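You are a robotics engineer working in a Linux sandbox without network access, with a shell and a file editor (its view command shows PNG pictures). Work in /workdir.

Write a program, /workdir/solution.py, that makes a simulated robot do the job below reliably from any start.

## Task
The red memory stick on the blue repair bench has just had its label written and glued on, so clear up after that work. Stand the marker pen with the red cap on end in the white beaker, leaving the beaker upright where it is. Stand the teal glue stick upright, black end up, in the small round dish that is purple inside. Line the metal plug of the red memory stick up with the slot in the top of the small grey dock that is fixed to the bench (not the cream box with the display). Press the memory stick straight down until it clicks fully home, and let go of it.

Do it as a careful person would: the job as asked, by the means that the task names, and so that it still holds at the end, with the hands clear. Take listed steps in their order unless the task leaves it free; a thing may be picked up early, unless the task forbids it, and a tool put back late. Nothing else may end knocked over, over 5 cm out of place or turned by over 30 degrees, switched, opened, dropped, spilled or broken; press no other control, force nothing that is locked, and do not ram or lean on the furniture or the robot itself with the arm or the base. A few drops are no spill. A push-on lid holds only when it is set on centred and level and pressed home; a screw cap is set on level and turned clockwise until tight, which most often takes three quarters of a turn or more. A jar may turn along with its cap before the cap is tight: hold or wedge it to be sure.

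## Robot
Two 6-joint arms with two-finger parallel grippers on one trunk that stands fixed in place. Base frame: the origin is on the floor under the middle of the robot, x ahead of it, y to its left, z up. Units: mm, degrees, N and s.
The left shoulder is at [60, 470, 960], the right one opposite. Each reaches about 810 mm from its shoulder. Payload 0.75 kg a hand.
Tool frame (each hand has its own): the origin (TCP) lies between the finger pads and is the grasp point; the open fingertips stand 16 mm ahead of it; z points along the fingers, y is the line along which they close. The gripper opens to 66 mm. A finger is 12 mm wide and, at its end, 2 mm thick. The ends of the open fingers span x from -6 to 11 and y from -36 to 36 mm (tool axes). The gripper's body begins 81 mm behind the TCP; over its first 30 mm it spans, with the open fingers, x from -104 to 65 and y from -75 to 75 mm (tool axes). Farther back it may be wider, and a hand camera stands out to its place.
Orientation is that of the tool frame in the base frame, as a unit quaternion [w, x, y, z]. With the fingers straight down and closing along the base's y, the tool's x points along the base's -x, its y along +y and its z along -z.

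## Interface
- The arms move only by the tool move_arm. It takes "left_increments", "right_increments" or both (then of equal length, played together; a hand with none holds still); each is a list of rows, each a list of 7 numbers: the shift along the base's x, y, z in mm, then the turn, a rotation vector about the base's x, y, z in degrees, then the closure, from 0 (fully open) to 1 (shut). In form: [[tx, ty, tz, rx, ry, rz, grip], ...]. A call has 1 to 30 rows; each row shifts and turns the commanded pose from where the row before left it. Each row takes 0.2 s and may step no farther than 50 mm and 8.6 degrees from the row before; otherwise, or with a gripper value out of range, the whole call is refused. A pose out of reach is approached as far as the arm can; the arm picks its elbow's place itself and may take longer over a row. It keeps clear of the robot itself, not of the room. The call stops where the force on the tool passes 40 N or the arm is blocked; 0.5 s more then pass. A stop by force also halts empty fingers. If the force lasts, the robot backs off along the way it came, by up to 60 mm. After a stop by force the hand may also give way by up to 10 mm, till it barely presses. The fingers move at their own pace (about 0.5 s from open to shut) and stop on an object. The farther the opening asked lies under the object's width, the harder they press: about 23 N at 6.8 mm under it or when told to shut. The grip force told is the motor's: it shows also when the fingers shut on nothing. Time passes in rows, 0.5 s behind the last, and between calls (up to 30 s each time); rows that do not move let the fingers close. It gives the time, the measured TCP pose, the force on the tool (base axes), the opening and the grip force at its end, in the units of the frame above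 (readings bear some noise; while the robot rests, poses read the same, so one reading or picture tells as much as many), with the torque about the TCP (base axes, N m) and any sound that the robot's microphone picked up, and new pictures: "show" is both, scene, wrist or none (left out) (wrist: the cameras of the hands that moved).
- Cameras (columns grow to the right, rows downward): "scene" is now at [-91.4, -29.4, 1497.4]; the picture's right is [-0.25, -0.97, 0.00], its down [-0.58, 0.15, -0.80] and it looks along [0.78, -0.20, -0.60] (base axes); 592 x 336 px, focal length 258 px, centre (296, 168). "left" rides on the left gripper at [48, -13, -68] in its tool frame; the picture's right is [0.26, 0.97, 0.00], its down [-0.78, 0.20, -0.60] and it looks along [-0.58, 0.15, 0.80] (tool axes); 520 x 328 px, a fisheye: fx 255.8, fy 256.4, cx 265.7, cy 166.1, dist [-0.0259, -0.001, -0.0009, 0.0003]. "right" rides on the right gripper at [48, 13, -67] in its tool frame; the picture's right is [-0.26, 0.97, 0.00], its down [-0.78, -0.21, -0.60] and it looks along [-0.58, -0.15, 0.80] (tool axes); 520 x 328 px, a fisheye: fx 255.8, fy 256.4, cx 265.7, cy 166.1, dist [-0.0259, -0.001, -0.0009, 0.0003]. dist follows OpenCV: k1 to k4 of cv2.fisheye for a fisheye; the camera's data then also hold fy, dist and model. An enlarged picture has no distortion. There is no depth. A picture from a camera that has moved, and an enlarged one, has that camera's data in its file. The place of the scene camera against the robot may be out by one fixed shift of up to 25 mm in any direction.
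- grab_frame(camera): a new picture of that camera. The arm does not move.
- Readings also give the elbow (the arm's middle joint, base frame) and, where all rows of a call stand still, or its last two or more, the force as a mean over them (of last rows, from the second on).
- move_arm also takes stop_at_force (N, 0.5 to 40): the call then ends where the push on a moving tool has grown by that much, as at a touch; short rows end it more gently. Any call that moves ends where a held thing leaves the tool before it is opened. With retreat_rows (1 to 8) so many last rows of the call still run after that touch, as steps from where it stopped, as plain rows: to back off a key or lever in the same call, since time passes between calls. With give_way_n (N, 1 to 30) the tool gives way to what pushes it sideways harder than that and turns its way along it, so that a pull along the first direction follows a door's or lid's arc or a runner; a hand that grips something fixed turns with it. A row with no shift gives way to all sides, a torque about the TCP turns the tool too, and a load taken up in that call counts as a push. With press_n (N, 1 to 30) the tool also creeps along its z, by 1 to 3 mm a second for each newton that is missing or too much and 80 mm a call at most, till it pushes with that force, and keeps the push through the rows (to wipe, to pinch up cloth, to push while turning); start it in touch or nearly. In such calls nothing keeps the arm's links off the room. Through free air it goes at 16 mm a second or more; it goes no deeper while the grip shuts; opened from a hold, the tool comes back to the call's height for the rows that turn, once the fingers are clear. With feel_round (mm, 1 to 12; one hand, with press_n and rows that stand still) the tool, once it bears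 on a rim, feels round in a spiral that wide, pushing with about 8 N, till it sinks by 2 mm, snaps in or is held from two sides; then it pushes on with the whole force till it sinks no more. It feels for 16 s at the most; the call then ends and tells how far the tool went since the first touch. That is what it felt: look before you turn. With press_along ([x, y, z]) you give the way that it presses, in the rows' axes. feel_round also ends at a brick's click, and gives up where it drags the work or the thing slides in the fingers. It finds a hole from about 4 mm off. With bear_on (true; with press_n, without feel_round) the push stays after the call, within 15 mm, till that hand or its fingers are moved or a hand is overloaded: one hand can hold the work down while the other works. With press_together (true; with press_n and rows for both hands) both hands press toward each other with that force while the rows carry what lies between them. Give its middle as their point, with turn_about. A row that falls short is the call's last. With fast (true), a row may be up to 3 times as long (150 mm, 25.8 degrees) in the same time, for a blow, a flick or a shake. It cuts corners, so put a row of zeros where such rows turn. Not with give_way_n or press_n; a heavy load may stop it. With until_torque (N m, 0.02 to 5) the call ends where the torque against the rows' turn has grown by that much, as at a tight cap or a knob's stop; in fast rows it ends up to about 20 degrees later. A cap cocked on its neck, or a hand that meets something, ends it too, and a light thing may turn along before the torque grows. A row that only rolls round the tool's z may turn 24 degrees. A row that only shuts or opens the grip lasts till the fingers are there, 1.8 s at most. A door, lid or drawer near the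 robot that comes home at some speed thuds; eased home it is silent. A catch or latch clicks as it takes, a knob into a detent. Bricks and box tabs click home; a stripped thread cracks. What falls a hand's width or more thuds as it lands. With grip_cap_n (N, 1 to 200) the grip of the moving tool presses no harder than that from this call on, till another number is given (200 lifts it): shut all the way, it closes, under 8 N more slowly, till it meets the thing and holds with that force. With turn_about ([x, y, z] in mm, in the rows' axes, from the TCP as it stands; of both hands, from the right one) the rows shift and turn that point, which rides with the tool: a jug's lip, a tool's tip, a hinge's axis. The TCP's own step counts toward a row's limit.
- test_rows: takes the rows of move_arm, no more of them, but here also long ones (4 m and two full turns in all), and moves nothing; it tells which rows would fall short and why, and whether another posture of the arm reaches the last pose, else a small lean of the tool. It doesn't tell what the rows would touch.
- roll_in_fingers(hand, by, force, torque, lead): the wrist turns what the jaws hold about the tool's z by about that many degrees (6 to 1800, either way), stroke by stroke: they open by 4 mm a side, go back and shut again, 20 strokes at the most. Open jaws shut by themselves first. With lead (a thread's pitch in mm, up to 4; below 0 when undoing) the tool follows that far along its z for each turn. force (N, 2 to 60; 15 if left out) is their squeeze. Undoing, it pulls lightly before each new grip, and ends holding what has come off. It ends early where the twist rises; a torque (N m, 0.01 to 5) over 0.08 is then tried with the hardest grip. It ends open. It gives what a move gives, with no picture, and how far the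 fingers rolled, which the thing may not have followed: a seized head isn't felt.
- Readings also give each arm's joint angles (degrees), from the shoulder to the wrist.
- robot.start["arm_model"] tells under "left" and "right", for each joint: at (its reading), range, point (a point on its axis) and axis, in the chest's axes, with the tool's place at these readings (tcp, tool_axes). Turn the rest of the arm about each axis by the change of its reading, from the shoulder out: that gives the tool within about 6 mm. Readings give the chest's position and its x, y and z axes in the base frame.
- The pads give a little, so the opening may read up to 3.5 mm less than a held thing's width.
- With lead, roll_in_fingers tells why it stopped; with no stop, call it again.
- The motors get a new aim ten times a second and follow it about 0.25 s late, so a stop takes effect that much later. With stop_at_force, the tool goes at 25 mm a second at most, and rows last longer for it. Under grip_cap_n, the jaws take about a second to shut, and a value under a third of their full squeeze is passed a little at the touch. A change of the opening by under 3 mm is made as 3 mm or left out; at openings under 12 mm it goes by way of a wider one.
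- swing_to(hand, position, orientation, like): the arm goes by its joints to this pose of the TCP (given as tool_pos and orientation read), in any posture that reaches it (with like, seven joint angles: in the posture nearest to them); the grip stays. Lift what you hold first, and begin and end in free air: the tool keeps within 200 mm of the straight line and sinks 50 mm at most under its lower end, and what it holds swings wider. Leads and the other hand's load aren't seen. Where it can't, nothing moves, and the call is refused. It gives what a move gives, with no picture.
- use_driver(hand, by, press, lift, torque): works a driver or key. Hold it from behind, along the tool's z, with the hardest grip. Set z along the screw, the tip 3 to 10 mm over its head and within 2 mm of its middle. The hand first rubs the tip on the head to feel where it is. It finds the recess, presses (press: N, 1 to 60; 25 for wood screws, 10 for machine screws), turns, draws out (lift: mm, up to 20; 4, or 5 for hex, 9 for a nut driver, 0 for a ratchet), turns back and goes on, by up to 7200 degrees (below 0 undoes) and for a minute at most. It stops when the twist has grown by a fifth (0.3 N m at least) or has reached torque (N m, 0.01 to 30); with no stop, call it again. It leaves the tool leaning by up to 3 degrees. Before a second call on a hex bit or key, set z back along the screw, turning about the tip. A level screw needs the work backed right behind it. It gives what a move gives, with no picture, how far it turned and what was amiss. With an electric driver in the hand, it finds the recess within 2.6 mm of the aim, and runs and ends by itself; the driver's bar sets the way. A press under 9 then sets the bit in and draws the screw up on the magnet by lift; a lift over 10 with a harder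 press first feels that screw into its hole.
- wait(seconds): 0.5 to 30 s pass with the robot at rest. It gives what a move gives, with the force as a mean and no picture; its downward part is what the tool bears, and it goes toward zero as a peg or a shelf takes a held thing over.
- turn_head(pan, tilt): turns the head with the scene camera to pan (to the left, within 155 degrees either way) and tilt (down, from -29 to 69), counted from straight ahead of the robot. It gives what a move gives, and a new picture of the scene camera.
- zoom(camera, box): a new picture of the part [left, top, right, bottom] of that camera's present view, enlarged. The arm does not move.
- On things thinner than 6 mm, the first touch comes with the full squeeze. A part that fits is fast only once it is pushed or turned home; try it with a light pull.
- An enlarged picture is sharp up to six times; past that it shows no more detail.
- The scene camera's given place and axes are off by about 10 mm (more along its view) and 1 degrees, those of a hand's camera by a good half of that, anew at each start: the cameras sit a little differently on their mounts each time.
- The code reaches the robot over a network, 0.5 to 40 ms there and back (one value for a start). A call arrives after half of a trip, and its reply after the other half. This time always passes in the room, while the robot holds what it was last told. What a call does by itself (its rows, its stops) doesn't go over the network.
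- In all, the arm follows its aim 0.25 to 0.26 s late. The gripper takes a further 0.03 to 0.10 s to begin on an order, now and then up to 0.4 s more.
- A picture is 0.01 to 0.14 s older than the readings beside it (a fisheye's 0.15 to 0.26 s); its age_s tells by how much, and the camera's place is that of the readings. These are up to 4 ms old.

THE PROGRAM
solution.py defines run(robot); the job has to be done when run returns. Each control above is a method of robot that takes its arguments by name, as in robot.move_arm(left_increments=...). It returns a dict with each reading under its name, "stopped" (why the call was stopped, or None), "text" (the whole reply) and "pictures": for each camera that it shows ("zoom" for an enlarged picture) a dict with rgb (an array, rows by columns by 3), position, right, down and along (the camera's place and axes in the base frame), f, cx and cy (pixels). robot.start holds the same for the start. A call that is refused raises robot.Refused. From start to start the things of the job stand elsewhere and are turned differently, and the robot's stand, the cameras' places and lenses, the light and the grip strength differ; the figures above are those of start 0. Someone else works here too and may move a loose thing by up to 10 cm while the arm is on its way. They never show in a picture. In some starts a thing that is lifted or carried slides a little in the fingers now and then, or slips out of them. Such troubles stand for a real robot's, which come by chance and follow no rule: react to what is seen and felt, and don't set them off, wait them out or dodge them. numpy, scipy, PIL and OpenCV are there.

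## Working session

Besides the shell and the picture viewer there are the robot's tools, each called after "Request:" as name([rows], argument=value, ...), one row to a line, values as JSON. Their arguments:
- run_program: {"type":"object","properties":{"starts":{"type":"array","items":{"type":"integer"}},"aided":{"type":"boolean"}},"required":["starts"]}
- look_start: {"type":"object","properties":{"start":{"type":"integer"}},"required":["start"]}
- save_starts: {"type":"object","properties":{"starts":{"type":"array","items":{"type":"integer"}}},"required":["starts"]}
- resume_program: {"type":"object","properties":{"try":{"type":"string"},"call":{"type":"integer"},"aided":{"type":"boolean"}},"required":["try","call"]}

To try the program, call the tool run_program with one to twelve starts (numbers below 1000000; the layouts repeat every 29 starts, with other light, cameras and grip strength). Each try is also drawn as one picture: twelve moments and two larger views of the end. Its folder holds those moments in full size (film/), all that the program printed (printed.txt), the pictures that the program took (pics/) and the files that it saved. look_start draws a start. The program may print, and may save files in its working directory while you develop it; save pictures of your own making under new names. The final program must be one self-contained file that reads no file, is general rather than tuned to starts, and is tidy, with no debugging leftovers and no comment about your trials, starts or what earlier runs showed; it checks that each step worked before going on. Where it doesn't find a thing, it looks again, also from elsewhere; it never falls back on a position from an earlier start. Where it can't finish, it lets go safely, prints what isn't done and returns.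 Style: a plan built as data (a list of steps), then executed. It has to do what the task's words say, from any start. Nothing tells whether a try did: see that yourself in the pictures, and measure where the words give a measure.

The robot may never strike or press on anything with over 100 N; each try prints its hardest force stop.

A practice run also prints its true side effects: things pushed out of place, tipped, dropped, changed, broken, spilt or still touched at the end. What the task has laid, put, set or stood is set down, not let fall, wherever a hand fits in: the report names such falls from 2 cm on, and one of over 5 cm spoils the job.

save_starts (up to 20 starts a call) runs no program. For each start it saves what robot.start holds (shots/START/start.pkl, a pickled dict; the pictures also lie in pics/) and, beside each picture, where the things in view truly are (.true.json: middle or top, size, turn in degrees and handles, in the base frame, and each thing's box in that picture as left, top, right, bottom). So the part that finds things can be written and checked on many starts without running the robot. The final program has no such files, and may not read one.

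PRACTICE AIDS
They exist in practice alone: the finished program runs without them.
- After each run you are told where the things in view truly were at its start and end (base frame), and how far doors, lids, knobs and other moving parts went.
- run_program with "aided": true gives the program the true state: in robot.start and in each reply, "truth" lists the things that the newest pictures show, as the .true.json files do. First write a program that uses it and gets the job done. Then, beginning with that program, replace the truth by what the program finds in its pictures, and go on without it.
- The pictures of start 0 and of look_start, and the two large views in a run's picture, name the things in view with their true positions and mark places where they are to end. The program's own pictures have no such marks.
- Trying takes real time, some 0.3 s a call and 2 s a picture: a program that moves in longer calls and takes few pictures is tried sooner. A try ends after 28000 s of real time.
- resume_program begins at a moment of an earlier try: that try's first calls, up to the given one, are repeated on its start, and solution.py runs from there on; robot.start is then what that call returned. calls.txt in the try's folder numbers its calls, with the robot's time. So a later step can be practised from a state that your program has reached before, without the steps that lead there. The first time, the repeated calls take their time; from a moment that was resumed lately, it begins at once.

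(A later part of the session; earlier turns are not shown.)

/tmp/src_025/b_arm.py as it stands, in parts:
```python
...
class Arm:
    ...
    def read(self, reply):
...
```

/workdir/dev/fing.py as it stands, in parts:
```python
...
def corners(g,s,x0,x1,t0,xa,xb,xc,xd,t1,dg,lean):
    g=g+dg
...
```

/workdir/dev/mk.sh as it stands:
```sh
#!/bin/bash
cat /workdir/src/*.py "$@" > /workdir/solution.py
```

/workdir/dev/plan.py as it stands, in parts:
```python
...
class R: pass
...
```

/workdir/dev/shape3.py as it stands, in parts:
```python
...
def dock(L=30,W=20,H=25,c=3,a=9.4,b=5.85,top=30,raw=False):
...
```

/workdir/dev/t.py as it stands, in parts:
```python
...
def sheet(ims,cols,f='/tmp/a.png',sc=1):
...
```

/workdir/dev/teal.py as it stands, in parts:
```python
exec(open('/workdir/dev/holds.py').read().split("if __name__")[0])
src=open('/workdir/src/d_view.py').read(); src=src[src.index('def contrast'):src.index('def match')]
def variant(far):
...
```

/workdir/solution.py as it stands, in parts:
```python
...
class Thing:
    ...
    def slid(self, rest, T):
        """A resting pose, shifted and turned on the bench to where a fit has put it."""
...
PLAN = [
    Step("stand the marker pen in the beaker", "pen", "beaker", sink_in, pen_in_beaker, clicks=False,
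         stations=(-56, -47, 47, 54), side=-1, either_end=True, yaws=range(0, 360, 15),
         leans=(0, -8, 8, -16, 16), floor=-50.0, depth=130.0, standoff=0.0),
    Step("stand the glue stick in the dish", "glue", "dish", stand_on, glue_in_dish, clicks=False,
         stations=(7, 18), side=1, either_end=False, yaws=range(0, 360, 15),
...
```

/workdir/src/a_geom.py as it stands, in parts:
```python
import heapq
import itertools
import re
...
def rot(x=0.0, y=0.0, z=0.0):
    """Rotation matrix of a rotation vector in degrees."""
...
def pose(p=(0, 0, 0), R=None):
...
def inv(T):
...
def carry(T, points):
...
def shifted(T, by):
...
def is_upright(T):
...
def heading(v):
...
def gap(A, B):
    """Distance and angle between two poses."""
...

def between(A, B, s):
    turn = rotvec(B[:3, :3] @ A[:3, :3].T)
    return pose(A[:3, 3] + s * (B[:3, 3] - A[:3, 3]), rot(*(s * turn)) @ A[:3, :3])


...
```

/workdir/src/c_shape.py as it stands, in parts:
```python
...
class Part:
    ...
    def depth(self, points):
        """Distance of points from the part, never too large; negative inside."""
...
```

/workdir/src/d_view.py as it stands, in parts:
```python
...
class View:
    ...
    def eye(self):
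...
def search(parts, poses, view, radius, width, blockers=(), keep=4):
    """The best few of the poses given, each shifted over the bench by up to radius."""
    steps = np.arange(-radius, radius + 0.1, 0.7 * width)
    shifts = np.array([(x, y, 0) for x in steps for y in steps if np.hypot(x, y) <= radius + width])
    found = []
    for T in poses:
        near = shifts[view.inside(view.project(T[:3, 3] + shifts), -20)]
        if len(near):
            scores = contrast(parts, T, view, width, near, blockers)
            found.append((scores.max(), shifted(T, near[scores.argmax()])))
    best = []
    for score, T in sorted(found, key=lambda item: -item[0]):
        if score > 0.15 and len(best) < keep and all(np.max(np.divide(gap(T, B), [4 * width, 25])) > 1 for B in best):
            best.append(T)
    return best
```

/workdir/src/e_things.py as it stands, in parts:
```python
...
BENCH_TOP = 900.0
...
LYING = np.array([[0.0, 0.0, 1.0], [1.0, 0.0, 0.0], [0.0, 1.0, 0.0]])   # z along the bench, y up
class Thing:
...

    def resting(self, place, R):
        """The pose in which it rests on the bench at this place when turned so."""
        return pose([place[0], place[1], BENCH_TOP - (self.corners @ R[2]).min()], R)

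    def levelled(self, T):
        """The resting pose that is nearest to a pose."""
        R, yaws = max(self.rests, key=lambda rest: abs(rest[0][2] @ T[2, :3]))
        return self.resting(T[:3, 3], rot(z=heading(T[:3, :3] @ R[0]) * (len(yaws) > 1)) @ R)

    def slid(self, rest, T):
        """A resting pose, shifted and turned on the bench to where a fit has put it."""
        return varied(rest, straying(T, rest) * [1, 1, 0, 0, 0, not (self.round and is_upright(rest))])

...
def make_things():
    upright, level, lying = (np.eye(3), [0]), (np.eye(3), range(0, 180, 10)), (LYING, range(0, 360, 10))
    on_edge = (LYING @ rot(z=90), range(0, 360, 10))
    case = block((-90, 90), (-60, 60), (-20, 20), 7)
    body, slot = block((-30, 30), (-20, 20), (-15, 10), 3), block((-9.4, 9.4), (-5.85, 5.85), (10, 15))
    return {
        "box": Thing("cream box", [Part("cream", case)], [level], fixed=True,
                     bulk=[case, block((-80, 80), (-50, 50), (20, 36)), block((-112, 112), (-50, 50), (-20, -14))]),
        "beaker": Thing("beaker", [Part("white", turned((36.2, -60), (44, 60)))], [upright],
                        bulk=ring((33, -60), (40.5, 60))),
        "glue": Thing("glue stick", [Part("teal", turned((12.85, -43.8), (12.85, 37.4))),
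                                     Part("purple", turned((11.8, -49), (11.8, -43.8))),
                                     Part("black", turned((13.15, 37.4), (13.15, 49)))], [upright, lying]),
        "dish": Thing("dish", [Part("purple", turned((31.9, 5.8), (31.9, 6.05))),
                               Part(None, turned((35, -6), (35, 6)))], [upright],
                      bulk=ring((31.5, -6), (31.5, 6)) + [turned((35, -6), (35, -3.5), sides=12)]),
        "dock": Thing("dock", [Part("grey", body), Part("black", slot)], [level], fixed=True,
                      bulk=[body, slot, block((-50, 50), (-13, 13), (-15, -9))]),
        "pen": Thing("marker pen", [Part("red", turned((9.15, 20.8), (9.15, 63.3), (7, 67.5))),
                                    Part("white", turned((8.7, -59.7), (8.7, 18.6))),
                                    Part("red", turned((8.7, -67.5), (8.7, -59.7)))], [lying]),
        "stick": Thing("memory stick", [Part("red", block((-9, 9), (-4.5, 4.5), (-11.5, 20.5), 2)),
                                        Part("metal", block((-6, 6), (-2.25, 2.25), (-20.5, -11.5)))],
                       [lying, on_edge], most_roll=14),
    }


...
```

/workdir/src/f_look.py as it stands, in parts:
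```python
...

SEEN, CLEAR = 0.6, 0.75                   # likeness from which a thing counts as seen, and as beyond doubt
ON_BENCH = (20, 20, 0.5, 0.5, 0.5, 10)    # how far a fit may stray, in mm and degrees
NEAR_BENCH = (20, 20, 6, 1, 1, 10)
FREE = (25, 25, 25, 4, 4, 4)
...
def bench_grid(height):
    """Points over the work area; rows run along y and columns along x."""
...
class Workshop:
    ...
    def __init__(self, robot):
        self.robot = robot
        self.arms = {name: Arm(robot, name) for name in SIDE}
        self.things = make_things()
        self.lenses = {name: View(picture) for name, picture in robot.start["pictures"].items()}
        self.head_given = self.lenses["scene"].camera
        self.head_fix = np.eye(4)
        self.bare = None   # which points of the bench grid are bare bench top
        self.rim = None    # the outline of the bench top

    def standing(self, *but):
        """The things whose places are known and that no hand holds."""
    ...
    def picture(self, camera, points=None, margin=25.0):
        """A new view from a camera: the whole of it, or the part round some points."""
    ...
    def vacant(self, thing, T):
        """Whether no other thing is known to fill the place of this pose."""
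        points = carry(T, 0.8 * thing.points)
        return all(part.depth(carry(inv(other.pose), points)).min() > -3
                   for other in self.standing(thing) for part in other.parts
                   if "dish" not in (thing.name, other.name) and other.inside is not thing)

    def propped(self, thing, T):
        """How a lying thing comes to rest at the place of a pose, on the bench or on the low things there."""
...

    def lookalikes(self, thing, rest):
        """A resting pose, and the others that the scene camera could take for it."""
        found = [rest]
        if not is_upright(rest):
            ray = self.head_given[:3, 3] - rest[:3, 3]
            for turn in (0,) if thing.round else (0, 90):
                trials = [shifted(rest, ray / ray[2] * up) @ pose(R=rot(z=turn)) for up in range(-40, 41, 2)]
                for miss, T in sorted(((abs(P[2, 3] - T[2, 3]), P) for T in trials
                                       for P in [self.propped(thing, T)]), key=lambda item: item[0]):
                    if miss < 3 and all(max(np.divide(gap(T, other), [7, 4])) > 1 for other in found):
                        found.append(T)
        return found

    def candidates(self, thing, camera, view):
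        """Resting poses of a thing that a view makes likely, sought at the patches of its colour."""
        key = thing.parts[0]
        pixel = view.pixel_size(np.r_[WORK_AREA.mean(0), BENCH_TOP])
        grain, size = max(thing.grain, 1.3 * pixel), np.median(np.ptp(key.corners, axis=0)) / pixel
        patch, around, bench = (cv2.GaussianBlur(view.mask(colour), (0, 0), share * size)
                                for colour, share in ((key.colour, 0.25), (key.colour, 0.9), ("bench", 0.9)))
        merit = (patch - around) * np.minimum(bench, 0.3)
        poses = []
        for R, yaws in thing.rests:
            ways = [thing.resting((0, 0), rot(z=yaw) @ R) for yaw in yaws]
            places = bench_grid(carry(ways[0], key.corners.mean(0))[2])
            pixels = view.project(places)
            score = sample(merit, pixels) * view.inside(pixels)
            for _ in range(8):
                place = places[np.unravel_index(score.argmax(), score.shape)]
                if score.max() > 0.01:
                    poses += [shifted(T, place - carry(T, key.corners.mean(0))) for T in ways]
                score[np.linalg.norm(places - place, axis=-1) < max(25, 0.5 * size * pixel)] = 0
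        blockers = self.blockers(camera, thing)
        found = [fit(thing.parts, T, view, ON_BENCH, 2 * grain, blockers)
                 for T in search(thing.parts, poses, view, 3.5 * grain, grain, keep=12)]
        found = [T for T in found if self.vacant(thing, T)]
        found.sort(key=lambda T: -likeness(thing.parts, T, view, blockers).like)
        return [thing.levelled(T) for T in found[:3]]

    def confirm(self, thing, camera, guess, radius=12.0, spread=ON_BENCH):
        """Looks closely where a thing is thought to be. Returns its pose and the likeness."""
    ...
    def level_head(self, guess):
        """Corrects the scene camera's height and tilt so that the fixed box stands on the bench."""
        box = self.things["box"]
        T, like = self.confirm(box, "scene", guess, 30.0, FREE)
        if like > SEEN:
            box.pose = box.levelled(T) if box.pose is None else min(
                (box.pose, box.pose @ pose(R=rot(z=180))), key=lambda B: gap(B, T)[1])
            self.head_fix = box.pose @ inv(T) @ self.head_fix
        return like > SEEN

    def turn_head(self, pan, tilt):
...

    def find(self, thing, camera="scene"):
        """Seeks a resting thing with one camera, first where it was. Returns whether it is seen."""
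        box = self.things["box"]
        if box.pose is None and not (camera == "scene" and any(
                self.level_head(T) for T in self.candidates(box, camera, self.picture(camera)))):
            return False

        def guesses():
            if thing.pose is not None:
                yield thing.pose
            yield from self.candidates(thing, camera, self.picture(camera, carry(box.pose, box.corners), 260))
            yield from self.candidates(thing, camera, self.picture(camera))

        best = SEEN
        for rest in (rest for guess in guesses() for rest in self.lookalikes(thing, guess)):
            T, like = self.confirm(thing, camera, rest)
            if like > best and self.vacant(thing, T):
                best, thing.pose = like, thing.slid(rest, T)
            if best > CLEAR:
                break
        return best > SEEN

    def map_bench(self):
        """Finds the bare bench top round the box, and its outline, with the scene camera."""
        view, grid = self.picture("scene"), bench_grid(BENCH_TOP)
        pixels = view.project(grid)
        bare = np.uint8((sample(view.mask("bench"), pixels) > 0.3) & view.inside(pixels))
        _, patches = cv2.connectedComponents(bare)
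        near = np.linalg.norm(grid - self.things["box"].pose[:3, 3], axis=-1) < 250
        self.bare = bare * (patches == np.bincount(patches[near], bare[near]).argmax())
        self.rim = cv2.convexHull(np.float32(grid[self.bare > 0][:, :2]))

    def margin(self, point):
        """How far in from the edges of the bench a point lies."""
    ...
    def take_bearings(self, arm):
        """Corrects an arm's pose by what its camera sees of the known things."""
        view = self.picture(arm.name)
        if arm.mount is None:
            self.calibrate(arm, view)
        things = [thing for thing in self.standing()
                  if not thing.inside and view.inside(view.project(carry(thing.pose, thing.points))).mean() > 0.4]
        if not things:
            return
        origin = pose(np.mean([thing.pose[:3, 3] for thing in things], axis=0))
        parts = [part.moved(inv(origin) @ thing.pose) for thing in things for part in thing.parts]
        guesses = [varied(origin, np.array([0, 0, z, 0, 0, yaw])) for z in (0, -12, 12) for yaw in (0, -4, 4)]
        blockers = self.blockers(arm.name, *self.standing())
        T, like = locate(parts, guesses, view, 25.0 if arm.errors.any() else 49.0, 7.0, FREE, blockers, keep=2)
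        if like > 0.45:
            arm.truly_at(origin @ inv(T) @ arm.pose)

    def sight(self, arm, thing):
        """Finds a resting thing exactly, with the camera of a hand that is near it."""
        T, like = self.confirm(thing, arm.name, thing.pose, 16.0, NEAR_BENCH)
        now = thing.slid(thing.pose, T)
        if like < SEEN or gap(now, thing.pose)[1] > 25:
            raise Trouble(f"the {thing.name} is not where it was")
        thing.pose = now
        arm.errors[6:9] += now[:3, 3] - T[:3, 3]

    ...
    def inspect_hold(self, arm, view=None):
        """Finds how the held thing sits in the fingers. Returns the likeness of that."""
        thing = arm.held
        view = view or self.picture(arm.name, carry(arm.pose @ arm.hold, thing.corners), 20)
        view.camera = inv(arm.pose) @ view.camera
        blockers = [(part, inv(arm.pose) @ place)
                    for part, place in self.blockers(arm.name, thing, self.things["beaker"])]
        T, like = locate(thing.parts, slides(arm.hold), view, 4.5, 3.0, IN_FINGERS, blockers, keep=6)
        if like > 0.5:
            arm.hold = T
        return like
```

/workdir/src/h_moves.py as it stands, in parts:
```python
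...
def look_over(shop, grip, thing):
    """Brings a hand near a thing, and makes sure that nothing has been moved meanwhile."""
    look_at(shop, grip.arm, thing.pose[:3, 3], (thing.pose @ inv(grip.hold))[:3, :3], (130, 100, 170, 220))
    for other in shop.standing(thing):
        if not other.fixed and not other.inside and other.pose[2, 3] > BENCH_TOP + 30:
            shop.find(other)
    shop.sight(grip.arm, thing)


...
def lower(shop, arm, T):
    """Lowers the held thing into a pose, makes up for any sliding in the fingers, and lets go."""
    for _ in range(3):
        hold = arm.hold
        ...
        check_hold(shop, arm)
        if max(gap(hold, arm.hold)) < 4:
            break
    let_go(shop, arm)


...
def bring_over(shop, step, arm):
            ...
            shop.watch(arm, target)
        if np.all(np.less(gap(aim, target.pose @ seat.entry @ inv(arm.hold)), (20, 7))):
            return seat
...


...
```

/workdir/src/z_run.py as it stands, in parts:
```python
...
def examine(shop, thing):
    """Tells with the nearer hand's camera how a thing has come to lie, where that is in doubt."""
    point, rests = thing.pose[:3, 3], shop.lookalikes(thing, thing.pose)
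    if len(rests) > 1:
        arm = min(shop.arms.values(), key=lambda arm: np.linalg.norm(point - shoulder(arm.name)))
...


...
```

Request:
run_program(starts=[2,6,7,9,13,14,18,21], aided=true)

```text
start 2: the program ran to its end; ended at 518 s after 282 calls; force stops 0; side effects: none; picture: runs/029_start2/film.png
truly, at the start (base frame, mm): marker pen middle [467.0, -33.0, 909.0], turned -31.0 degrees; rinsing beaker middle [626.0, -183.0, 960.0], turned 122.0 degrees; bed glue dauber middle [467.0, 139.0, 949.0], turned 158.0 degrees; glue dish middle [566.0, 25.0, 906.0], turned 116.0 degrees; memory stick dock middle [552.0, 127.0, 915.0], turned -135.0 degrees
truly, at the end (base frame, mm): marker pen middle [640.0, -186.0, 971.0], turned -179.0 degrees; rinsing beaker middle [626.0, -183.0, 960.0], turned 122.0 degrees; bed glue dauber middle [565.0, 26.0, 952.0], turned 146.0 degrees; glue dish middle [566.0, 25.0, 906.0], turned 116.0 degrees; memory stick dock middle [552.0, 127.0, 915.0], turned -135.0 degrees
truly, parts that move: writer file dial turns from 0 (shut) to 120 (open) degrees: 0 at the start, 0 to 0 on the way, 0 at the end; writer copy button slides from 0 (shut) to 3 (open) mm: -0 at the start, -0 to -0 on the way, -0 at the end; laptop power button slides from 0 (shut) to 2 (open) mm: -0 at the start, -0 to -0 on the way, -0 at the end; first aid cabinet door turns from 0 (shut) to 105 (open) degrees: 0 at the start, 0 to 0 on the way, 0 at the end
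Trouble: injected drop
Trouble: injected drop
Done: stand the marker pen in the beaker
Done: stand the glue stick in the dish
Done: press the memory stick into the dock

start 6: the program ran to its end; ended at 401 s after 252 calls; force stops 0; side effects: none; picture: runs/029_start6/film.png
truly, at the start (base frame, mm): marker pen middle [481.0, 55.0, 909.0], turned 131.0 degrees; rinsing beaker middle [650.0, -175.0, 960.0], turned 123.0 degrees; bed glue dauber middle [460.0, 198.0, 949.0], turned -35.0 degrees; glue dish middle [549.0, 115.0, 906.0], turned 55.0 degrees; memory stick dock middle [552.0, 198.0, 915.0], turned -135.0 degrees; memory stick middle [418.0, 121.0, 904.0], turned 135.0 degrees; first aid cabinet door middle [429.0, -571.0, 1530.0], turned to 0.0 degrees (shut 0.0, open 105.0)
truly, at the end (base frame, mm): marker pen middle [636.0, -182.0, 970.0], turned 42.0 degrees; rinsing beaker middle [650.0, -175.0, 960.0], turned 123.0 degrees; bed glue dauber middle [548.0, 116.0, 952.0], turned -60.0 degrees; glue dish middle [549.0, 115.0, 906.0], turned 55.0 degrees; memory stick dock middle [552.0, 198.0, 915.0], turned -135.0 degrees; memory stick middle [552.0, 198.0, 946.0], turned 45.0 degrees; timing belt middle [707.0, 368.0, 903.0], turned -133.0 degrees; writer file dial middle [697.0, 124.0, 950.0], turned to 0.0 degrees (shut 0.0, open 120.0); writer copy button middle [653.0, 80.0, 944.0], slid to -0.0 (shut 0.0, open 3.0); first aid cabinet door middle [429.0, -571.0, 1530.0], turned to 0.0 degrees (shut 0.0, open 105.0)
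truly, parts that move: first aid cabinet door turns from 0 (shut) to 105 (open) degrees: 0 at the start, 0 to 0 on the way, 0 at the end; writer file dial turns from 0 (shut) to 120 (open) degrees: 0 at the start, 0 to 0 on the way, 0 at the end; writer copy button slides from 0 (shut) to 3 (open) mm: -0 at the start, -0 to -0 on the way, -0 at the end; laptop power button slides from 0 (shut) to 2 (open) mm: -0 at the start, -0 to -0 on the way, -0 at the end
Trouble: injected drop
Trouble: injected drop
Done: stand the marker pen in the beaker
Done: stand the glue stick in the dish
Done: press the memory stick into the dock

start 7: the program ran to its end; ended at 622 s after 359 calls; force stops 0; side effects: none; picture: runs/029_start7/film.png
truly, at the start (base frame, mm): marker pen middle [481.0, -14.0, 909.0], turned -37.0 degrees; rinsing beaker middle [697.0, -205.0, 960.0], turned -98.0 degrees; bed glue dauber middle [545.0, 226.0, 949.0], turned -86.0 degrees; glue dish middle [530.0, 52.0, 906.0], turned 51.0 degrees; memory stick dock middle [587.0, 163.0, 915.0], turned -135.0 degrees; first aid cabinet door middle [464.0, -606.0, 1530.0], turned to 0.0 degrees (shut 0.0, open 105.0)
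truly, at the end (base frame, mm): marker pen middle [679.0, -206.0, 970.0], turned 7.0 degrees; rinsing beaker middle [697.0, -205.0, 960.0], turned -98.0 degrees; bed glue dauber middle [530.0, 52.0, 952.0], turned -68.0 degrees; glue dish middle [530.0, 52.0, 906.0], turned 51.0 degrees; memory stick dock middle [587.0, 163.0, 915.0], turned -135.0 degrees
truly, parts that move: first aid cabinet door turns from 0 (shut) to 105 (open) degrees: 0 at the start, 0 to 0 on the way, 0 at the end; writer file dial turns from 0 (shut) to 120 (open) degrees: 0 at the start, 0 to 0 on the way, 0 at the end; writer copy button slides from 0 (shut) to 3 (open) mm: -0 at the start, -0 to -0 on the way, -0 at the end; laptop power button slides from 0 (shut) to 2 (open) mm: -0 at the start, -0 to -0 on the way, -0 at the end
Trouble: injected drop
Trouble: injected drop
Trouble: the glue stick is not where it was
Done: stand the marker pen in the beaker
Done: stand the glue stick in the dish
Done: press the memory stick into the dock

start 9: the program ran to its end; ended at 574 s after 327 calls; force stops 0; side effects: none; picture: runs/029_start9/film.png
truly, at the start (base frame, mm): marker pen middle [451.0, -66.0, 909.0], turned 141.0 degrees; rinsing beaker middle [598.0, -142.0, 960.0], turned -34.0 degrees; bed glue dauber middle [490.0, 26.0, 949.0], turned 139.0 degrees; glue dish middle [571.0, 44.0, 906.0], turned 37.0 degrees; memory stick dock middle [552.0, 127.0, 915.0], turned -135.0 degrees; first aid cabinet door middle [429.0, -642.0, 1530.0], turned to 0.0 degrees (shut 0.0, open 105.0)
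truly, at the end (base frame, mm): marker pen middle [611.0, -143.0, 971.0], turned 12.0 degrees; rinsing beaker middle [598.0, -142.0, 960.0], turned -34.0 degrees; bed glue dauber middle [572.0, 45.0, 952.0], turned -70.0 degrees; glue dish middle [571.0, 44.0, 906.0], turned 37.0 degrees; memory stick dock middle [552.0, 127.0, 915.0], turned -135.0 degrees
truly, parts that move: first aid cabinet door turns from 0 (shut) to 105 (open) degrees: 0 at the start, 0 to 0 on the way, 0 at the end; writer file dial turns from 0 (shut) to 120 (open) degrees: 0 at the start, 0 to 0 on the way, 0 at the end; writer copy button slides from 0 (shut) to 3 (open) mm: -0 at the start, -0 to -0 on the way, -0 at the end; laptop power button slides from 0 (shut) to 2 (open) mm: -0 at the start, -0 to -0 on the way, -0 at the end
Trouble: injected drop
Trouble: injected drop
Trouble: the glue stick is not where it was
Trouble: the glue stick is not where it was
Trouble: the glue stick is not where it was
Trouble: the glue stick is not where it was
Done: stand the marker pen in the beaker
Done: stand the glue stick in the dish
Done: press the memory stick into the dock

start 13: the program ran to its end; ended at 490 s after 394 calls; force stops 0; side effects: marker on the floor; picture: runs/029_start13/film.png
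truly, at the start (base frame, mm): marker pen middle [472.0, -45.0, 909.0], turned 154.0 degrees; rinsing beaker middle [635.0, -197.0, 960.0], turned -62.0 degrees; bed glue dauber middle [473.0, 73.0, 949.0], turned -80.0 degrees; glue dish middle [602.0, 78.0, 906.0], turned -145.0 degrees; memory stick dock middle [552.0, 127.0, 915.0], turned -135.0 degrees; first aid cabinet door middle [429.0, -642.0, 1530.0], turned to 0.0 degrees (shut 0.0, open 105.0)
truly, at the end (base frame, mm): marker pen middle [274.0, -750.0, 10.0], turned -31.0 degrees; rinsing beaker middle [636.0, -199.0, 960.0], turned -61.0 degrees; bed glue dauber middle [602.0, 77.0, 952.0], turned 145.0 degrees; glue dish middle [602.0, 78.0, 906.0], turned -145.0 degrees; memory stick dock middle [552.0, 127.0, 915.0], turned -135.0 degrees
truly, parts that move: first aid cabinet door turns from 0 (shut) to 105 (open) degrees: 0 at the start, 0 to 0 on the way, 0 at the end; writer file dial turns from 0 (shut) to 120 (open) degrees: 0 at the start, 0 to 0 on the way, 0 at the end; writer copy button slides from 0 (shut) to 3 (open) mm: -0 at the start, -0 to -0 on the way, -0 at the end; laptop power button slides from 0 (shut) to 2 (open) mm: -0 at the start, -0 to -0 on the way, -0 at the end
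Trouble: injected drop
Trouble: the things are not seen that it takes to stand the marker pen in the beaker
Trouble: the marker pen is not where it was
Trouble: the things are not seen that it takes to stand the marker pen in the beaker
Trouble: injected drop
Not done: stand the marker pen in the beaker
Done: stand the glue stick in the dish
Done: press the memory stick into the dock

start 14: the program ran to its end; ended at 348 s after 222 calls; force stops 0; side effects: none; picture: runs/029_start14/film.png
truly, at the start (base frame, mm): marker pen middle [488.0, -64.0, 909.0], turned 135.0 degrees; rinsing beaker middle [623.0, -193.0, 960.0], turned 31.0 degrees; bed glue dauber middle [529.0, 174.0, 949.0], turned -158.0 degrees; glue dish middle [501.0, 35.0, 906.0], turned 158.0 degrees; memory stick dock middle [552.0, 127.0, 915.0], turned -135.0 degrees; memory stick middle [418.0, 50.0, 904.0], turned 135.0 degrees; first aid cabinet door middle [429.0, -642.0, 1530.0], turned to 0.0 degrees (shut 0.0, open 105.0)
truly, at the end (base frame, mm): marker pen middle [631.0, -181.0, 970.0], turned -133.0 degrees; rinsing beaker middle [623.0, -193.0, 960.0], turned 31.0 degrees; bed glue dauber middle [494.0, 5.0, 952.0], turned -139.0 degrees; glue dish middle [494.0, 5.0, 906.0], turned 158.0 degrees; memory stick dock middle [552.0, 127.0, 915.0], turned -135.0 degrees; memory stick middle [552.0, 127.0, 946.0], turned 44.0 degrees; timing belt middle [707.0, 297.0, 903.0], turned -133.0 degrees
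truly, parts that move: first aid cabinet door turns from 0 (shut) to 105 (open) degrees: 0 at the start, 0 to 0 on the way, 0 at the end; writer copy button slides from 0 (shut) to 3 (open) mm: -0 at the start, -0 to -0 on the way, -0 at the end; writer file dial turns from 0 (shut) to 120 (open) degrees: 0 at the start, 0 to 0 on the way, 0 at the end; laptop power button slides from 0 (shut) to 2 (open) mm: -0 at the start, -0 to -0 on the way, -0 at the end
Trouble: injected drop
Trouble: injected drop
Done: stand the marker pen in the beaker
Done: stand the glue stick in the dish
Done: press the memory stick into the dock

start 18: the program ran to its end; ended at 462 s after 280 calls; force stops 0; side effects: none; picture: runs/029_start18/film.png
truly, at the start (base frame, mm): marker pen middle [466.0, -74.0, 909.0], turned -27.0 degrees; rinsing beaker middle [616.0, -194.0, 960.0], turned 157.0 degrees; bed glue dauber middle [488.0, 109.0, 949.0], turned -127.0 degrees; glue dish middle [585.0, 49.0, 906.0], turned 25.0 degrees; memory stick dock middle [552.0, 127.0, 915.0], turned -135.0 degrees; first aid cabinet door middle [429.0, -642.0, 1530.0], turned to 0.0 degrees (shut 0.0, open 105.0)
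truly, at the end (base frame, mm): marker pen middle [618.0, -192.0, 971.0], turned -119.0 degrees; rinsing beaker middle [616.0, -195.0, 960.0], turned 157.0 degrees; bed glue dauber middle [584.0, 48.0, 952.0], turned 74.0 degrees; glue dish middle [585.0, 49.0, 906.0], turned 25.0 degrees; memory stick dock middle [552.0, 127.0, 915.0], turned -135.0 degrees
truly, parts that move: first aid cabinet door turns from 0 (shut) to 105 (open) degrees: 0 at the start, 0 to 0 on the way, 0 at the end; writer file dial turns from 0 (shut) to 120 (open) degrees: 0 at the start, 0 to 0 on the way, 0 at the end; writer copy button slides from 0 (shut) to 3 (open) mm: -0 at the start, -0 to -0 on the way, -0 at the end; laptop power button slides from 0 (shut) to 2 (open) mm: -0 at the start, -0 to -0 on the way, -0 at the end
Trouble: the right arm was stopped in row 6 (right hand): the held thing left the tool; the commanded pose is now the measured one
Trouble: injected drop
Trouble: injected drop
Done: stand the marker pen in the beaker
Done: stand the glue stick in the dish
Done: press the memory stick into the dock

start 21: the program ran to its end; ended at 319 s after 191 calls; force stops 0; side effects: none; picture: runs/029_start21/film.png
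truly, at the start (base frame, mm): marker pen middle [530.0, -16.0, 909.0], turned -57.0 degrees; rinsing beaker middle [657.0, -159.0, 960.0], turned 164.0 degrees; bed glue dauber middle [536.0, 163.0, 949.0], turned -80.0 degrees; glue dish middle [610.0, 74.0, 906.0], turned -179.0 degrees; memory stick dock middle [587.0, 163.0, 915.0], turned -135.0 degrees; first aid cabinet door middle [464.0, -606.0, 1530.0], turned to 0.0 degrees (shut 0.0, open 105.0)
truly, at the end (base frame, mm): marker pen middle [668.0, -162.0, 970.0], turned -175.0 degrees; rinsing beaker middle [659.0, -159.0, 960.0], turned 165.0 degrees; bed glue dauber middle [610.0, 71.0, 952.0], turned -62.0 degrees; glue dish middle [610.0, 70.0, 906.0], turned -178.0 degrees; memory stick dock middle [587.0, 163.0, 915.0], turned -135.0 degrees
truly, parts that move: first aid cabinet door turns from 0 (shut) to 105 (open) degrees: 0 at the start, 0 to 0 on the way, 0 at the end; writer file dial turns from 0 (shut) to 120 (open) degrees: 0 at the start, 0 to 0 on the way, 0 at the end; writer copy button slides from 0 (shut) to 3 (open) mm: -0 at the start, -0 to -0 on the way, -0 at the end; laptop power button slides from 0 (shut) to 2 (open) mm: -0 at the start, -0 to -0 on the way, -0 at the end
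Trouble: injected drop
Trouble: injected drop
Done: stand the marker pen in the beaker
Done: stand the glue stick in the dish
Done: press the memory stick into the dock
```

```bash
cd /workdir; for s in 2 6 7 9 13 14 18 21; do d=runs/029_start$s; echo "$s $(grep 'INJECT drop marker' $d/log.txt) -> $(sed -n '/INJECT drop marker/,$p' $d/log.txt | grep -A12 'find marker' | grep -m1 -E 'found|UNSEEN' | sed 's/.*) (array/(/')"; done; for s in 7 9 13; do grep -B1 "TROUBLE the .* not where" runs/029_start$s/log.txt | grep locate; done; grep -A4 -B3 "found.*90)" runs/029_start13/log.txt | sed -n '/find marker/,/found/p' | tail -8 | cut -c1-170; grep -A2 "find dish" runs/029_start14/log.txt | grep -E "find|found" | cut -c1-150; grep -n "^carry_out\|INJECT" runs/029_start14/log.txt
```

```text
2  INJECT drop marker pen [ 558.   -21.9 1006.6] -> (([470.,  37., 909.]), 134.0, 159)
6  INJECT drop marker pen [ 640.1  -70.7 1019.9] -> (([623., -70., 909.]), 3.0, 18)
7  INJECT drop marker pen [ 614.5  -26.2 1030.8] -> (([554.,  19., 921.]), -47.0, 54)
9  INJECT drop marker pen [ 538.1  -36.3 1009.2] -> (([520., -25., 916.]), -141.0, 75)
13  INJECT drop marker pen [ 563.3  -86.9 1042.1] -> (([ 274., -750.,   10.]), -31.0, 126)
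14  INJECT drop marker pen [ 559.6 -123.9 1117.2] -> (([524., -53., 916.]), 100.0, 40)
18  INJECT drop marker pen [ 580.7 -144.6 1100.3] -> (([524., -57., 910.]), -97.0, 108)
21  INJECT drop marker pen [ 607.6 -131.3 1126.3] -> 
    locate v114 teal 3 like 0.56 d [0.3 0.4 0. ] [0.5 0.2 0.1]
    locate v076 teal 3 like 0.53 d [ 1.7 -2.  -1.4] [-0.2 -0.3 -0.8]
    locate v088 teal 3 like 0.6 d [-1.1  1.2  1.4] [-0.2 -0.1  0.4]
    locate v099 teal 3 like 0.59 d [-4.7  3.2  3.5] [-0.4 -0.3  0.5]
    locate v109 teal 3 like 0.53 d [ 4.1 -5.2 -2.2] [-0.  -0.3 -0.9]
    locate v090 red 3 like 0.0 d [ 1.2 -1.9  2.5] [ 0.3 -0.3 -1.2]
  found (array([391.1,  41.8, 904.5]), [0.71, 0.71, 0.0]) (array([418.,  50., 904.]), 135.0, 90)
 find marker pen scene #187
   locate v106 red 3 like 0.0 d [-1.9  0.8 -0. ] [-0.   0.  -0.1]
--
  locate v138 red 2 like 0.06 d [-1.1 -2.3 -0.2] [-0.2 -0.  -0.2]
 find memory stick scene #243
   locate v139 red 2 like 0.84 d [-0.1  0.  -0. ] [-0.  0. -0.]
  found (array([391. ,  41.8, 904.5]), [0.71, 0.71, 0.0]) (array([418.,  50., 904.]), 135.0, 90)
 find dish scene #8
  found (array([487.5,  48.6, 906. ]), [0.0, 0.0, 1.0]) (array([501.,  35., 906.]), 158.0, 0)
 find dish scene #43
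 find dish scene #98
  found (array([480.6,  19.4, 906. ]), [0.0, 0.0, 1.0]) (array([495.,   5., 906.]), 158.0, 0)
 find dish scene #131
  found (array([480.3,  19.1, 906. ]), [0.0, 0.0, 1.0]) (array([494.,   5., 906.]), 158.0, 0)
 find dish scene #173
  found (array([480.3,  19. , 906. ]), [0.0, 0.0, 1.0]) (array([494.,   5., 906.]), 158.0, 0)
 find dish scene #218
  found (array([480.4,  19. , 906. ]), [0.0, 0.0, 1.0]) (array([494.,   5., 906.]), 158.0, 0)
28:carry_out pen #16
69: INJECT drop marker pen [ 559.6 -123.9 1117.2]
100:carry_out pen #52
198:carry_out glue #104
235: INJECT drop glue stick [552.4  91.5 995.3]
263:carry_out glue #139
339:carry_out stick #178
```

```bash
cd /workdir; grep -n "find marker" -A14 runs/029_start13/log.txt | grep -E "like 0.[6-9]|found|find marker" | cut -c1-150 | head -20; python3 - <<'E'
exec(open('/workdir/dev/t.py').read())
L=[('7',114),('9',76),('9',88),('9',99),('9',109),('13',90)]
sheet([cv2.imread(f'runs/029_start{s}/v{n:03d}.jpg') for s,n in L],3,sc=.7)
E
```

```text
11: find marker pen scene #6
12-   locate v003 red 3 like 0.94 d [-0.  -0.5 -0.1] [0.2 0.5 0.5]
13-  found (array([444.6, -54.1, 909.1]), [-0.9, 0.44, 0.0]) (array([472., -45., 909.]), 154.0, 0)
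15-   locate v004 purple 2 like 0.93 d [ 2.3  0.5 -0.1] [-0.   0.1 -0.7]
16-  found (array([575.4,  70. , 906. ]), [0.0, 0.0, 1.0]) (array([602.,  78., 906.]), -145.0, 0)
18-   locate v005 teal 3 like 0.8 d [-1.8 -0.3  0. ] [0.1 0.3 2.2]
19-  found (array([444.6,  65. , 949. ]), [0.0, 0.0, 1.0]) (array([473.,  73., 949.]), -80.0, 0)
21-   locate v006 grey 2 like 0.87 d [-0.2  0.1  0. ] [-0.  -0.   0.8]
22-  found (array([524.4, 119.3, 915. ]), [0.0, 0.0, 1.0]) (array([552., 127., 915.]), -135.0, 0)
24-   locate v007 red 2 like 0.86 d [ 0.4  0.3 -0. ] [-0.   0.  -2.1]
25-  found (array([391. ,  41.9, 904.5]), [0.71, 0.7, 0.0]) None
86: find marker pen scene #50
94-   locate v026 purple 2 like 0.97 d [-0. -0. -0.] [-0.   0.1 -0.4]
95-  found (array([575.4,  70. , 906. ]), [0.0, 0.0, 1.0]) (array([602.,  78., 906.]), -145.0, 0)
98-   locate v028 teal 3 like 0.8 d [-0.  0.  0.] [0.1 0.3 2.3]
99-  found (array([444.6,  65. , 949. ]), [0.0, 0.0, 1.0]) (array([473.,  73., 949.]), -80.0, 0)
109: find marker pen scene #65
114-   locate v035 cream 1 like 0.98 d [-1.4  4.4  1.2] [ 0.1 -0.1 -0. ]
115: find marker pen scene #72
123-   locate v040 cream 1 like 0.99 d [ 4.4 -7.9 -1.8] [-0.3  0.1  0. ]
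```

View /tmp/a.png

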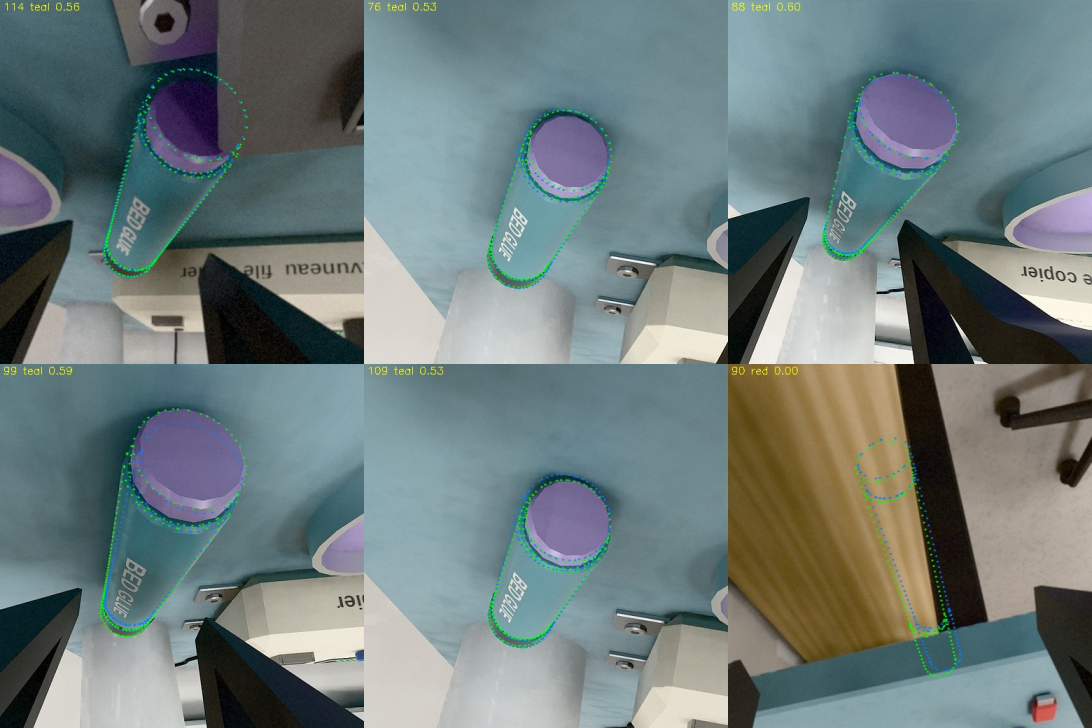

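```bash
cd /workdir; python3 - <<'E'
def sub(f,a,b):
    s=open(f).read(); assert s.count(a)==1,(f,a,s.count(a)); open(f,'w').write(s.replace(a,b))
F='src/f_look.py'
sub(F,'''SEEN, CLEAR = 0.6, 0.75                   # likeness from which a thing counts as seen, and as beyond doubt
ON_BENCH = (20, 20, 0.5, 0.5, 0.5, 10)    # how far a fit may stray, in mm and degrees
''','''LIKELY = 0.48   # likeness that confirms a thing where it is expected
SEEN = 0.6      # likeness from which a thing counts as found
CLEAR = 0.75    # likeness that ends a search
ON_BENCH = (20, 20, 0.5, 0.5, 0.5, 10)   # how far a fit may stray, in mm and degrees
''')
sub(F,"if like > 0.45:","if like > LIKELY:")
sub(F,"if like > 0.5:","if like > LIKELY:")
sub(F,"if like < SEEN or gap(now, thing.pose)[1] > 25:","if like < LIKELY or gap(now, thing.pose)[1] > 25:")
sub(F,'''        """Whether no other thing is known to fill the place of this pose."""
        points = carry(T, 0.8 * thing.points)
        return all(part.depth(carry(inv(other.pose), points)).min() > -3
                   for other in self.standing(thing) for part in other.parts
                   if "dish" not in (thing.name, other.name) and other.inside is not thing)
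''','''        """Whether a pose is on the bench, and no other thing is known to fill its place."""
        points = carry(T, 0.8 * thing.points)
        others = [other for other in self.standing(thing)
                  if "dish" not in (thing.name, other.name) and other.inside is not thing]
        return self.margin(T[:3, 3]) > -15 and all(
            part.depth(carry(inv(other.pose), points)).min() > -3 for other in others for part in other.parts)
''')
sub(F,'''        self.rim = None    # the outline of the bench top
''','''        self.rim = cv2.convexHull(np.float32(bench_grid(BENCH_TOP)[..., :2]).reshape(-1, 2))   # its outline
''')
sub(F,'''            self.head_fix = box.pose @ inv(T) @ self.head_fix
''','''            self.head_fix = box.pose @ inv(T) @ self.head_fix
            self.map_bench()
''')
sub(F,'''            ways = [thing.resting((0, 0), rot(z=yaw) @ R) for yaw in yaws]
            places = bench_grid(carry(ways[0], key.corners.mean(0))[2])
''','''            ways = [thing.resting((0, 0), rot(z=yaw) @ R) for yaw in yaws]
            places = bench_grid(carry(thing.resting((0, 0), R), key.corners.mean(0))[2])
''')
F='src/e_things.py'
sub(F,'''        R, yaws = max(self.rests, key=lambda rest: abs(rest[0][2] @ T[2, :3]))
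        return self.resting(T[:3, 3], rot(z=heading(T[:3, :3] @ R[0]) * (len(yaws) > 1)) @ R)
''','''        R = max((R for R, _ in self.rests), key=lambda R: abs(R[2] @ T[2, :3]))
        return self.resting(T[:3, 3], rot(z=heading(T[:3, :3] @ R[0]) * self.has_heading(R)) @ R)
''')
sub(F,'''[1, 1, 0, 0, 0, not (self.round and is_upright(rest))])''','''[1, 1, 0, 0, 0, self.has_heading(rest)])''')
sub(F,'''    def resting(self, place, R):''','''    def has_heading(self, T):
        """Whether it shows how it is turned about the vertical."""
        return not (self.round and is_upright(T))

    def resting(self, place, R):''')
sub(F,'''    upright, level, lying = (np.eye(3), [0]), (np.eye(3), range(0, 180, 10)), (LYING, range(0, 360, 10))
    on_edge = (LYING @ rot(z=90), range(0, 360, 10))
''','''    """The things of the job. A way to rest is a rotation, with the headings in which it is sought."""
    upright, level = (np.eye(3), [0]), (np.eye(3), range(0, 180, 10))
    lying, on_edge = (LYING, range(0, 360, 10)), (LYING @ rot(z=90), [])
''')
E
cat > /tmp/x.py <<'E'
exec(open('/workdir/dev/t.py').read())
# bench outline from the start pictures, against the true places of all loose things
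exec(open('/workdir/dev/plan.py').read().split("if __name__=='__main__':\n  for s in range(29)")[0])
print([round(min(W.margin(t.pose[:3,3]) for t in W.things.values())) for W in map(world,range(29))])
E
python3 /tmp/x.py
```

```text
[51, 67, 48, 41, -8, 37, 39, 23, 57, 40, -8, 31, 22, 72, 45, 13, 50, 51, 18, 33, 23, 57, 27, 69, 21, 7, 41, 40, 13]
```

```bash
cd /workdir; python3 - <<'E'
import glob
def sub(f,a,b):
    s=open(f).read(); assert s.count(a)==1,(f,a,s.count(a)); open(f,'w').write(s.replace(a,b))
F='src/f_look.py'
s=open(F).read(); a=s.index('    def find(self'); b=s.index('    def map_bench')
s=s[:a]+'''    def guesses(self, thing, camera, within):
        """Where a thing may be: first where it was, then wherever the pictures suggest."""
        box, last = self.things["box"], thing.pose
        if last is not None:
            yield last
        for region in (carry(box.pose, box.corners), None):
            for T in self.candidates(thing, camera, self.picture(camera, region, 260)):
                if last is None or gap(T, last)[0] < within:
                    yield T

    def find(self, thing, camera="scene", within=np.inf):
        """Seeks a resting thing with one camera, up to some distance from where it was. Returns whether it is seen."""
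        box = self.things["box"]
        if box.pose is None and not (camera == "scene" and any(
                self.level_head(T) for T in self.candidates(box, camera, self.picture(camera)))):
            return False
        best = SEEN
        for guess in self.guesses(thing, camera, within):
            for rest in self.lookalikes(thing, guess):
                T, like = self.confirm(thing, camera, rest)
                if like > best and self.vacant(thing, T):
                    best, thing.pose = like, thing.slid(rest, T)
                if best > CLEAR:
                    return True
        return best > SEEN

'''+s[b:]
a=s.index('    def lookalikes(self'); b=s.index('    def candidates')
s=s[:a]+'''    def lookalikes(self, thing, rest):
        """A resting pose, then the others that look much the same from the scene camera."""
        yield rest
        if is_upright(rest):
            return
        ray, found = self.head_given[:3, 3] - rest[:3, 3], [rest]
        trials = [shifted(rest, ray / ray[2] * up) @ pose(R=rot(z=turn))
                  for turn in ((0,) if thing.round else (0, 90)) for up in range(-40, 41, 2)]
        others = [self.propped(thing, T) for T in trials]
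        misses = np.abs(np.array(others)[:, 2, 3] - np.array(trials)[:, 2, 3])
        for k in np.argsort(misses):
            if misses[k] < 3 and not any(close(others[k], T, 7, 4) for T in found):
                found.append(others[k])
                yield others[k]

'''+s[b:]
open(F,'w').write(s)
sub('src/a_geom.py','''def between(A, B, s):''','''def close(A, B, distance, turn):
    return np.all(np.less(gap(A, B), (distance, turn)))


def between(A, B, s):''')
sub('src/d_view.py','''all(np.max(np.divide(gap(T, B), [4 * width, 25])) > 1 for B in best):''','''not any(close(T, B, 4 * width, 25) for B in best):''')
sub('src/h_moves.py','''if np.all(np.less(gap(aim, target.pose @ seat.entry @ inv(arm.hold)), (20, 7))):''','''if close(aim, target.pose @ seat.entry @ inv(arm.hold), 20, 7):''')
sub('src/h_moves.py','''if max(gap(hold, arm.hold)) < 4:''','''if close(hold, arm.hold, 4, 4):''')
sub('src/h_moves.py','''            shop.find(other)
''','''            shop.find(other, within=130)
''')
sub('src/z_run.py','''shop.lookalikes(thing, thing.pose)
''','''list(shop.lookalikes(thing, thing.pose))
''')
sub('src/a_geom.py','''import heapq
''','''"""Clears up after labelling a memory stick: pen into the beaker, glue stick into the dish, stick into its dock.

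Things are found by fitting their shapes to the pictures: with the scene camera first, then with the camera
of the hand that works on them. The steps are listed in PLAN. The whole job is looked over before each step,
and the first step that is not seen to be done is carried out, so whatever slips or is moved is dealt with.

Units are mm, degrees and N. A pose is a 4 x 4 matrix, in the base frame unless something else is said.
"""
import heapq
''')
# uniform ends of files
for f in sorted(glob.glob('src/*.py')):
    s=open(f).read().rstrip('\n')+'\n'
    open(f,'w').write(s+('' if 'z_run' in f else '\n\n'))
E
dev/mk.sh; awk 'length>120{print FILENAME": "FNR": "length}' src/*.py; python3 -m pyflakes solution.py 2>&1 | head; python3 -m pycodestyle --max-line-length=120 solution.py 2>&1 | head; wc solution.py
python3 - <<'E'
import ast,re
s=open('/workdir/solution.py').read(); t=ast.parse(s)
names=[n.name for n in ast.walk(t) if isinstance(n,(ast.FunctionDef,ast.ClassDef))]+[x.id for n in t.body if isinstance(n,ast.Assign) for tt in n.targets for x in ast.walk(tt) if isinstance(x,ast.Name)]+[a.asname or a.name for n in t.body if isinstance(n,(ast.Import,ast.ImportFrom)) for a in n.names]
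print([n for n in names if len(re.findall(r'\b'+n+r'\b',s))<2])
print([n.name for n in ast.walk(t) if isinstance(n,ast.FunctionDef) and not ast.get_docstring(n) and len(n.body)>2])
for n in ast.walk(t):
    if isinstance(n,ast.FunctionDef):
        used={x.id for x in ast.walk(n) if isinstance(x,ast.Name) and isinstance(x.ctx,ast.Load)}
        un=[a.arg for a in n.args.args if a.arg not in used]+[x.id for x in ast.walk(n) if isinstance(x,ast.Name) and isinstance(x.ctx,ast.Store) and x.id not in used and x.id!='_']
        if un: print(n.name,un)
E
```

```text
src/g_plan.py: 157: 124
python3.13: No module named pyflakes
python3.13: No module named pycodestyle
 1548  9323 73211 solution.py
['turn_onto']
['pose', 'forward', 'best_seat', 'run', '__init__', 'read', '__init__', 'hides', '__init__', 'project', '__init__', '__init__', 'turn_head', 'posture', 'toll']
calibrate ['self', 'camera']
```

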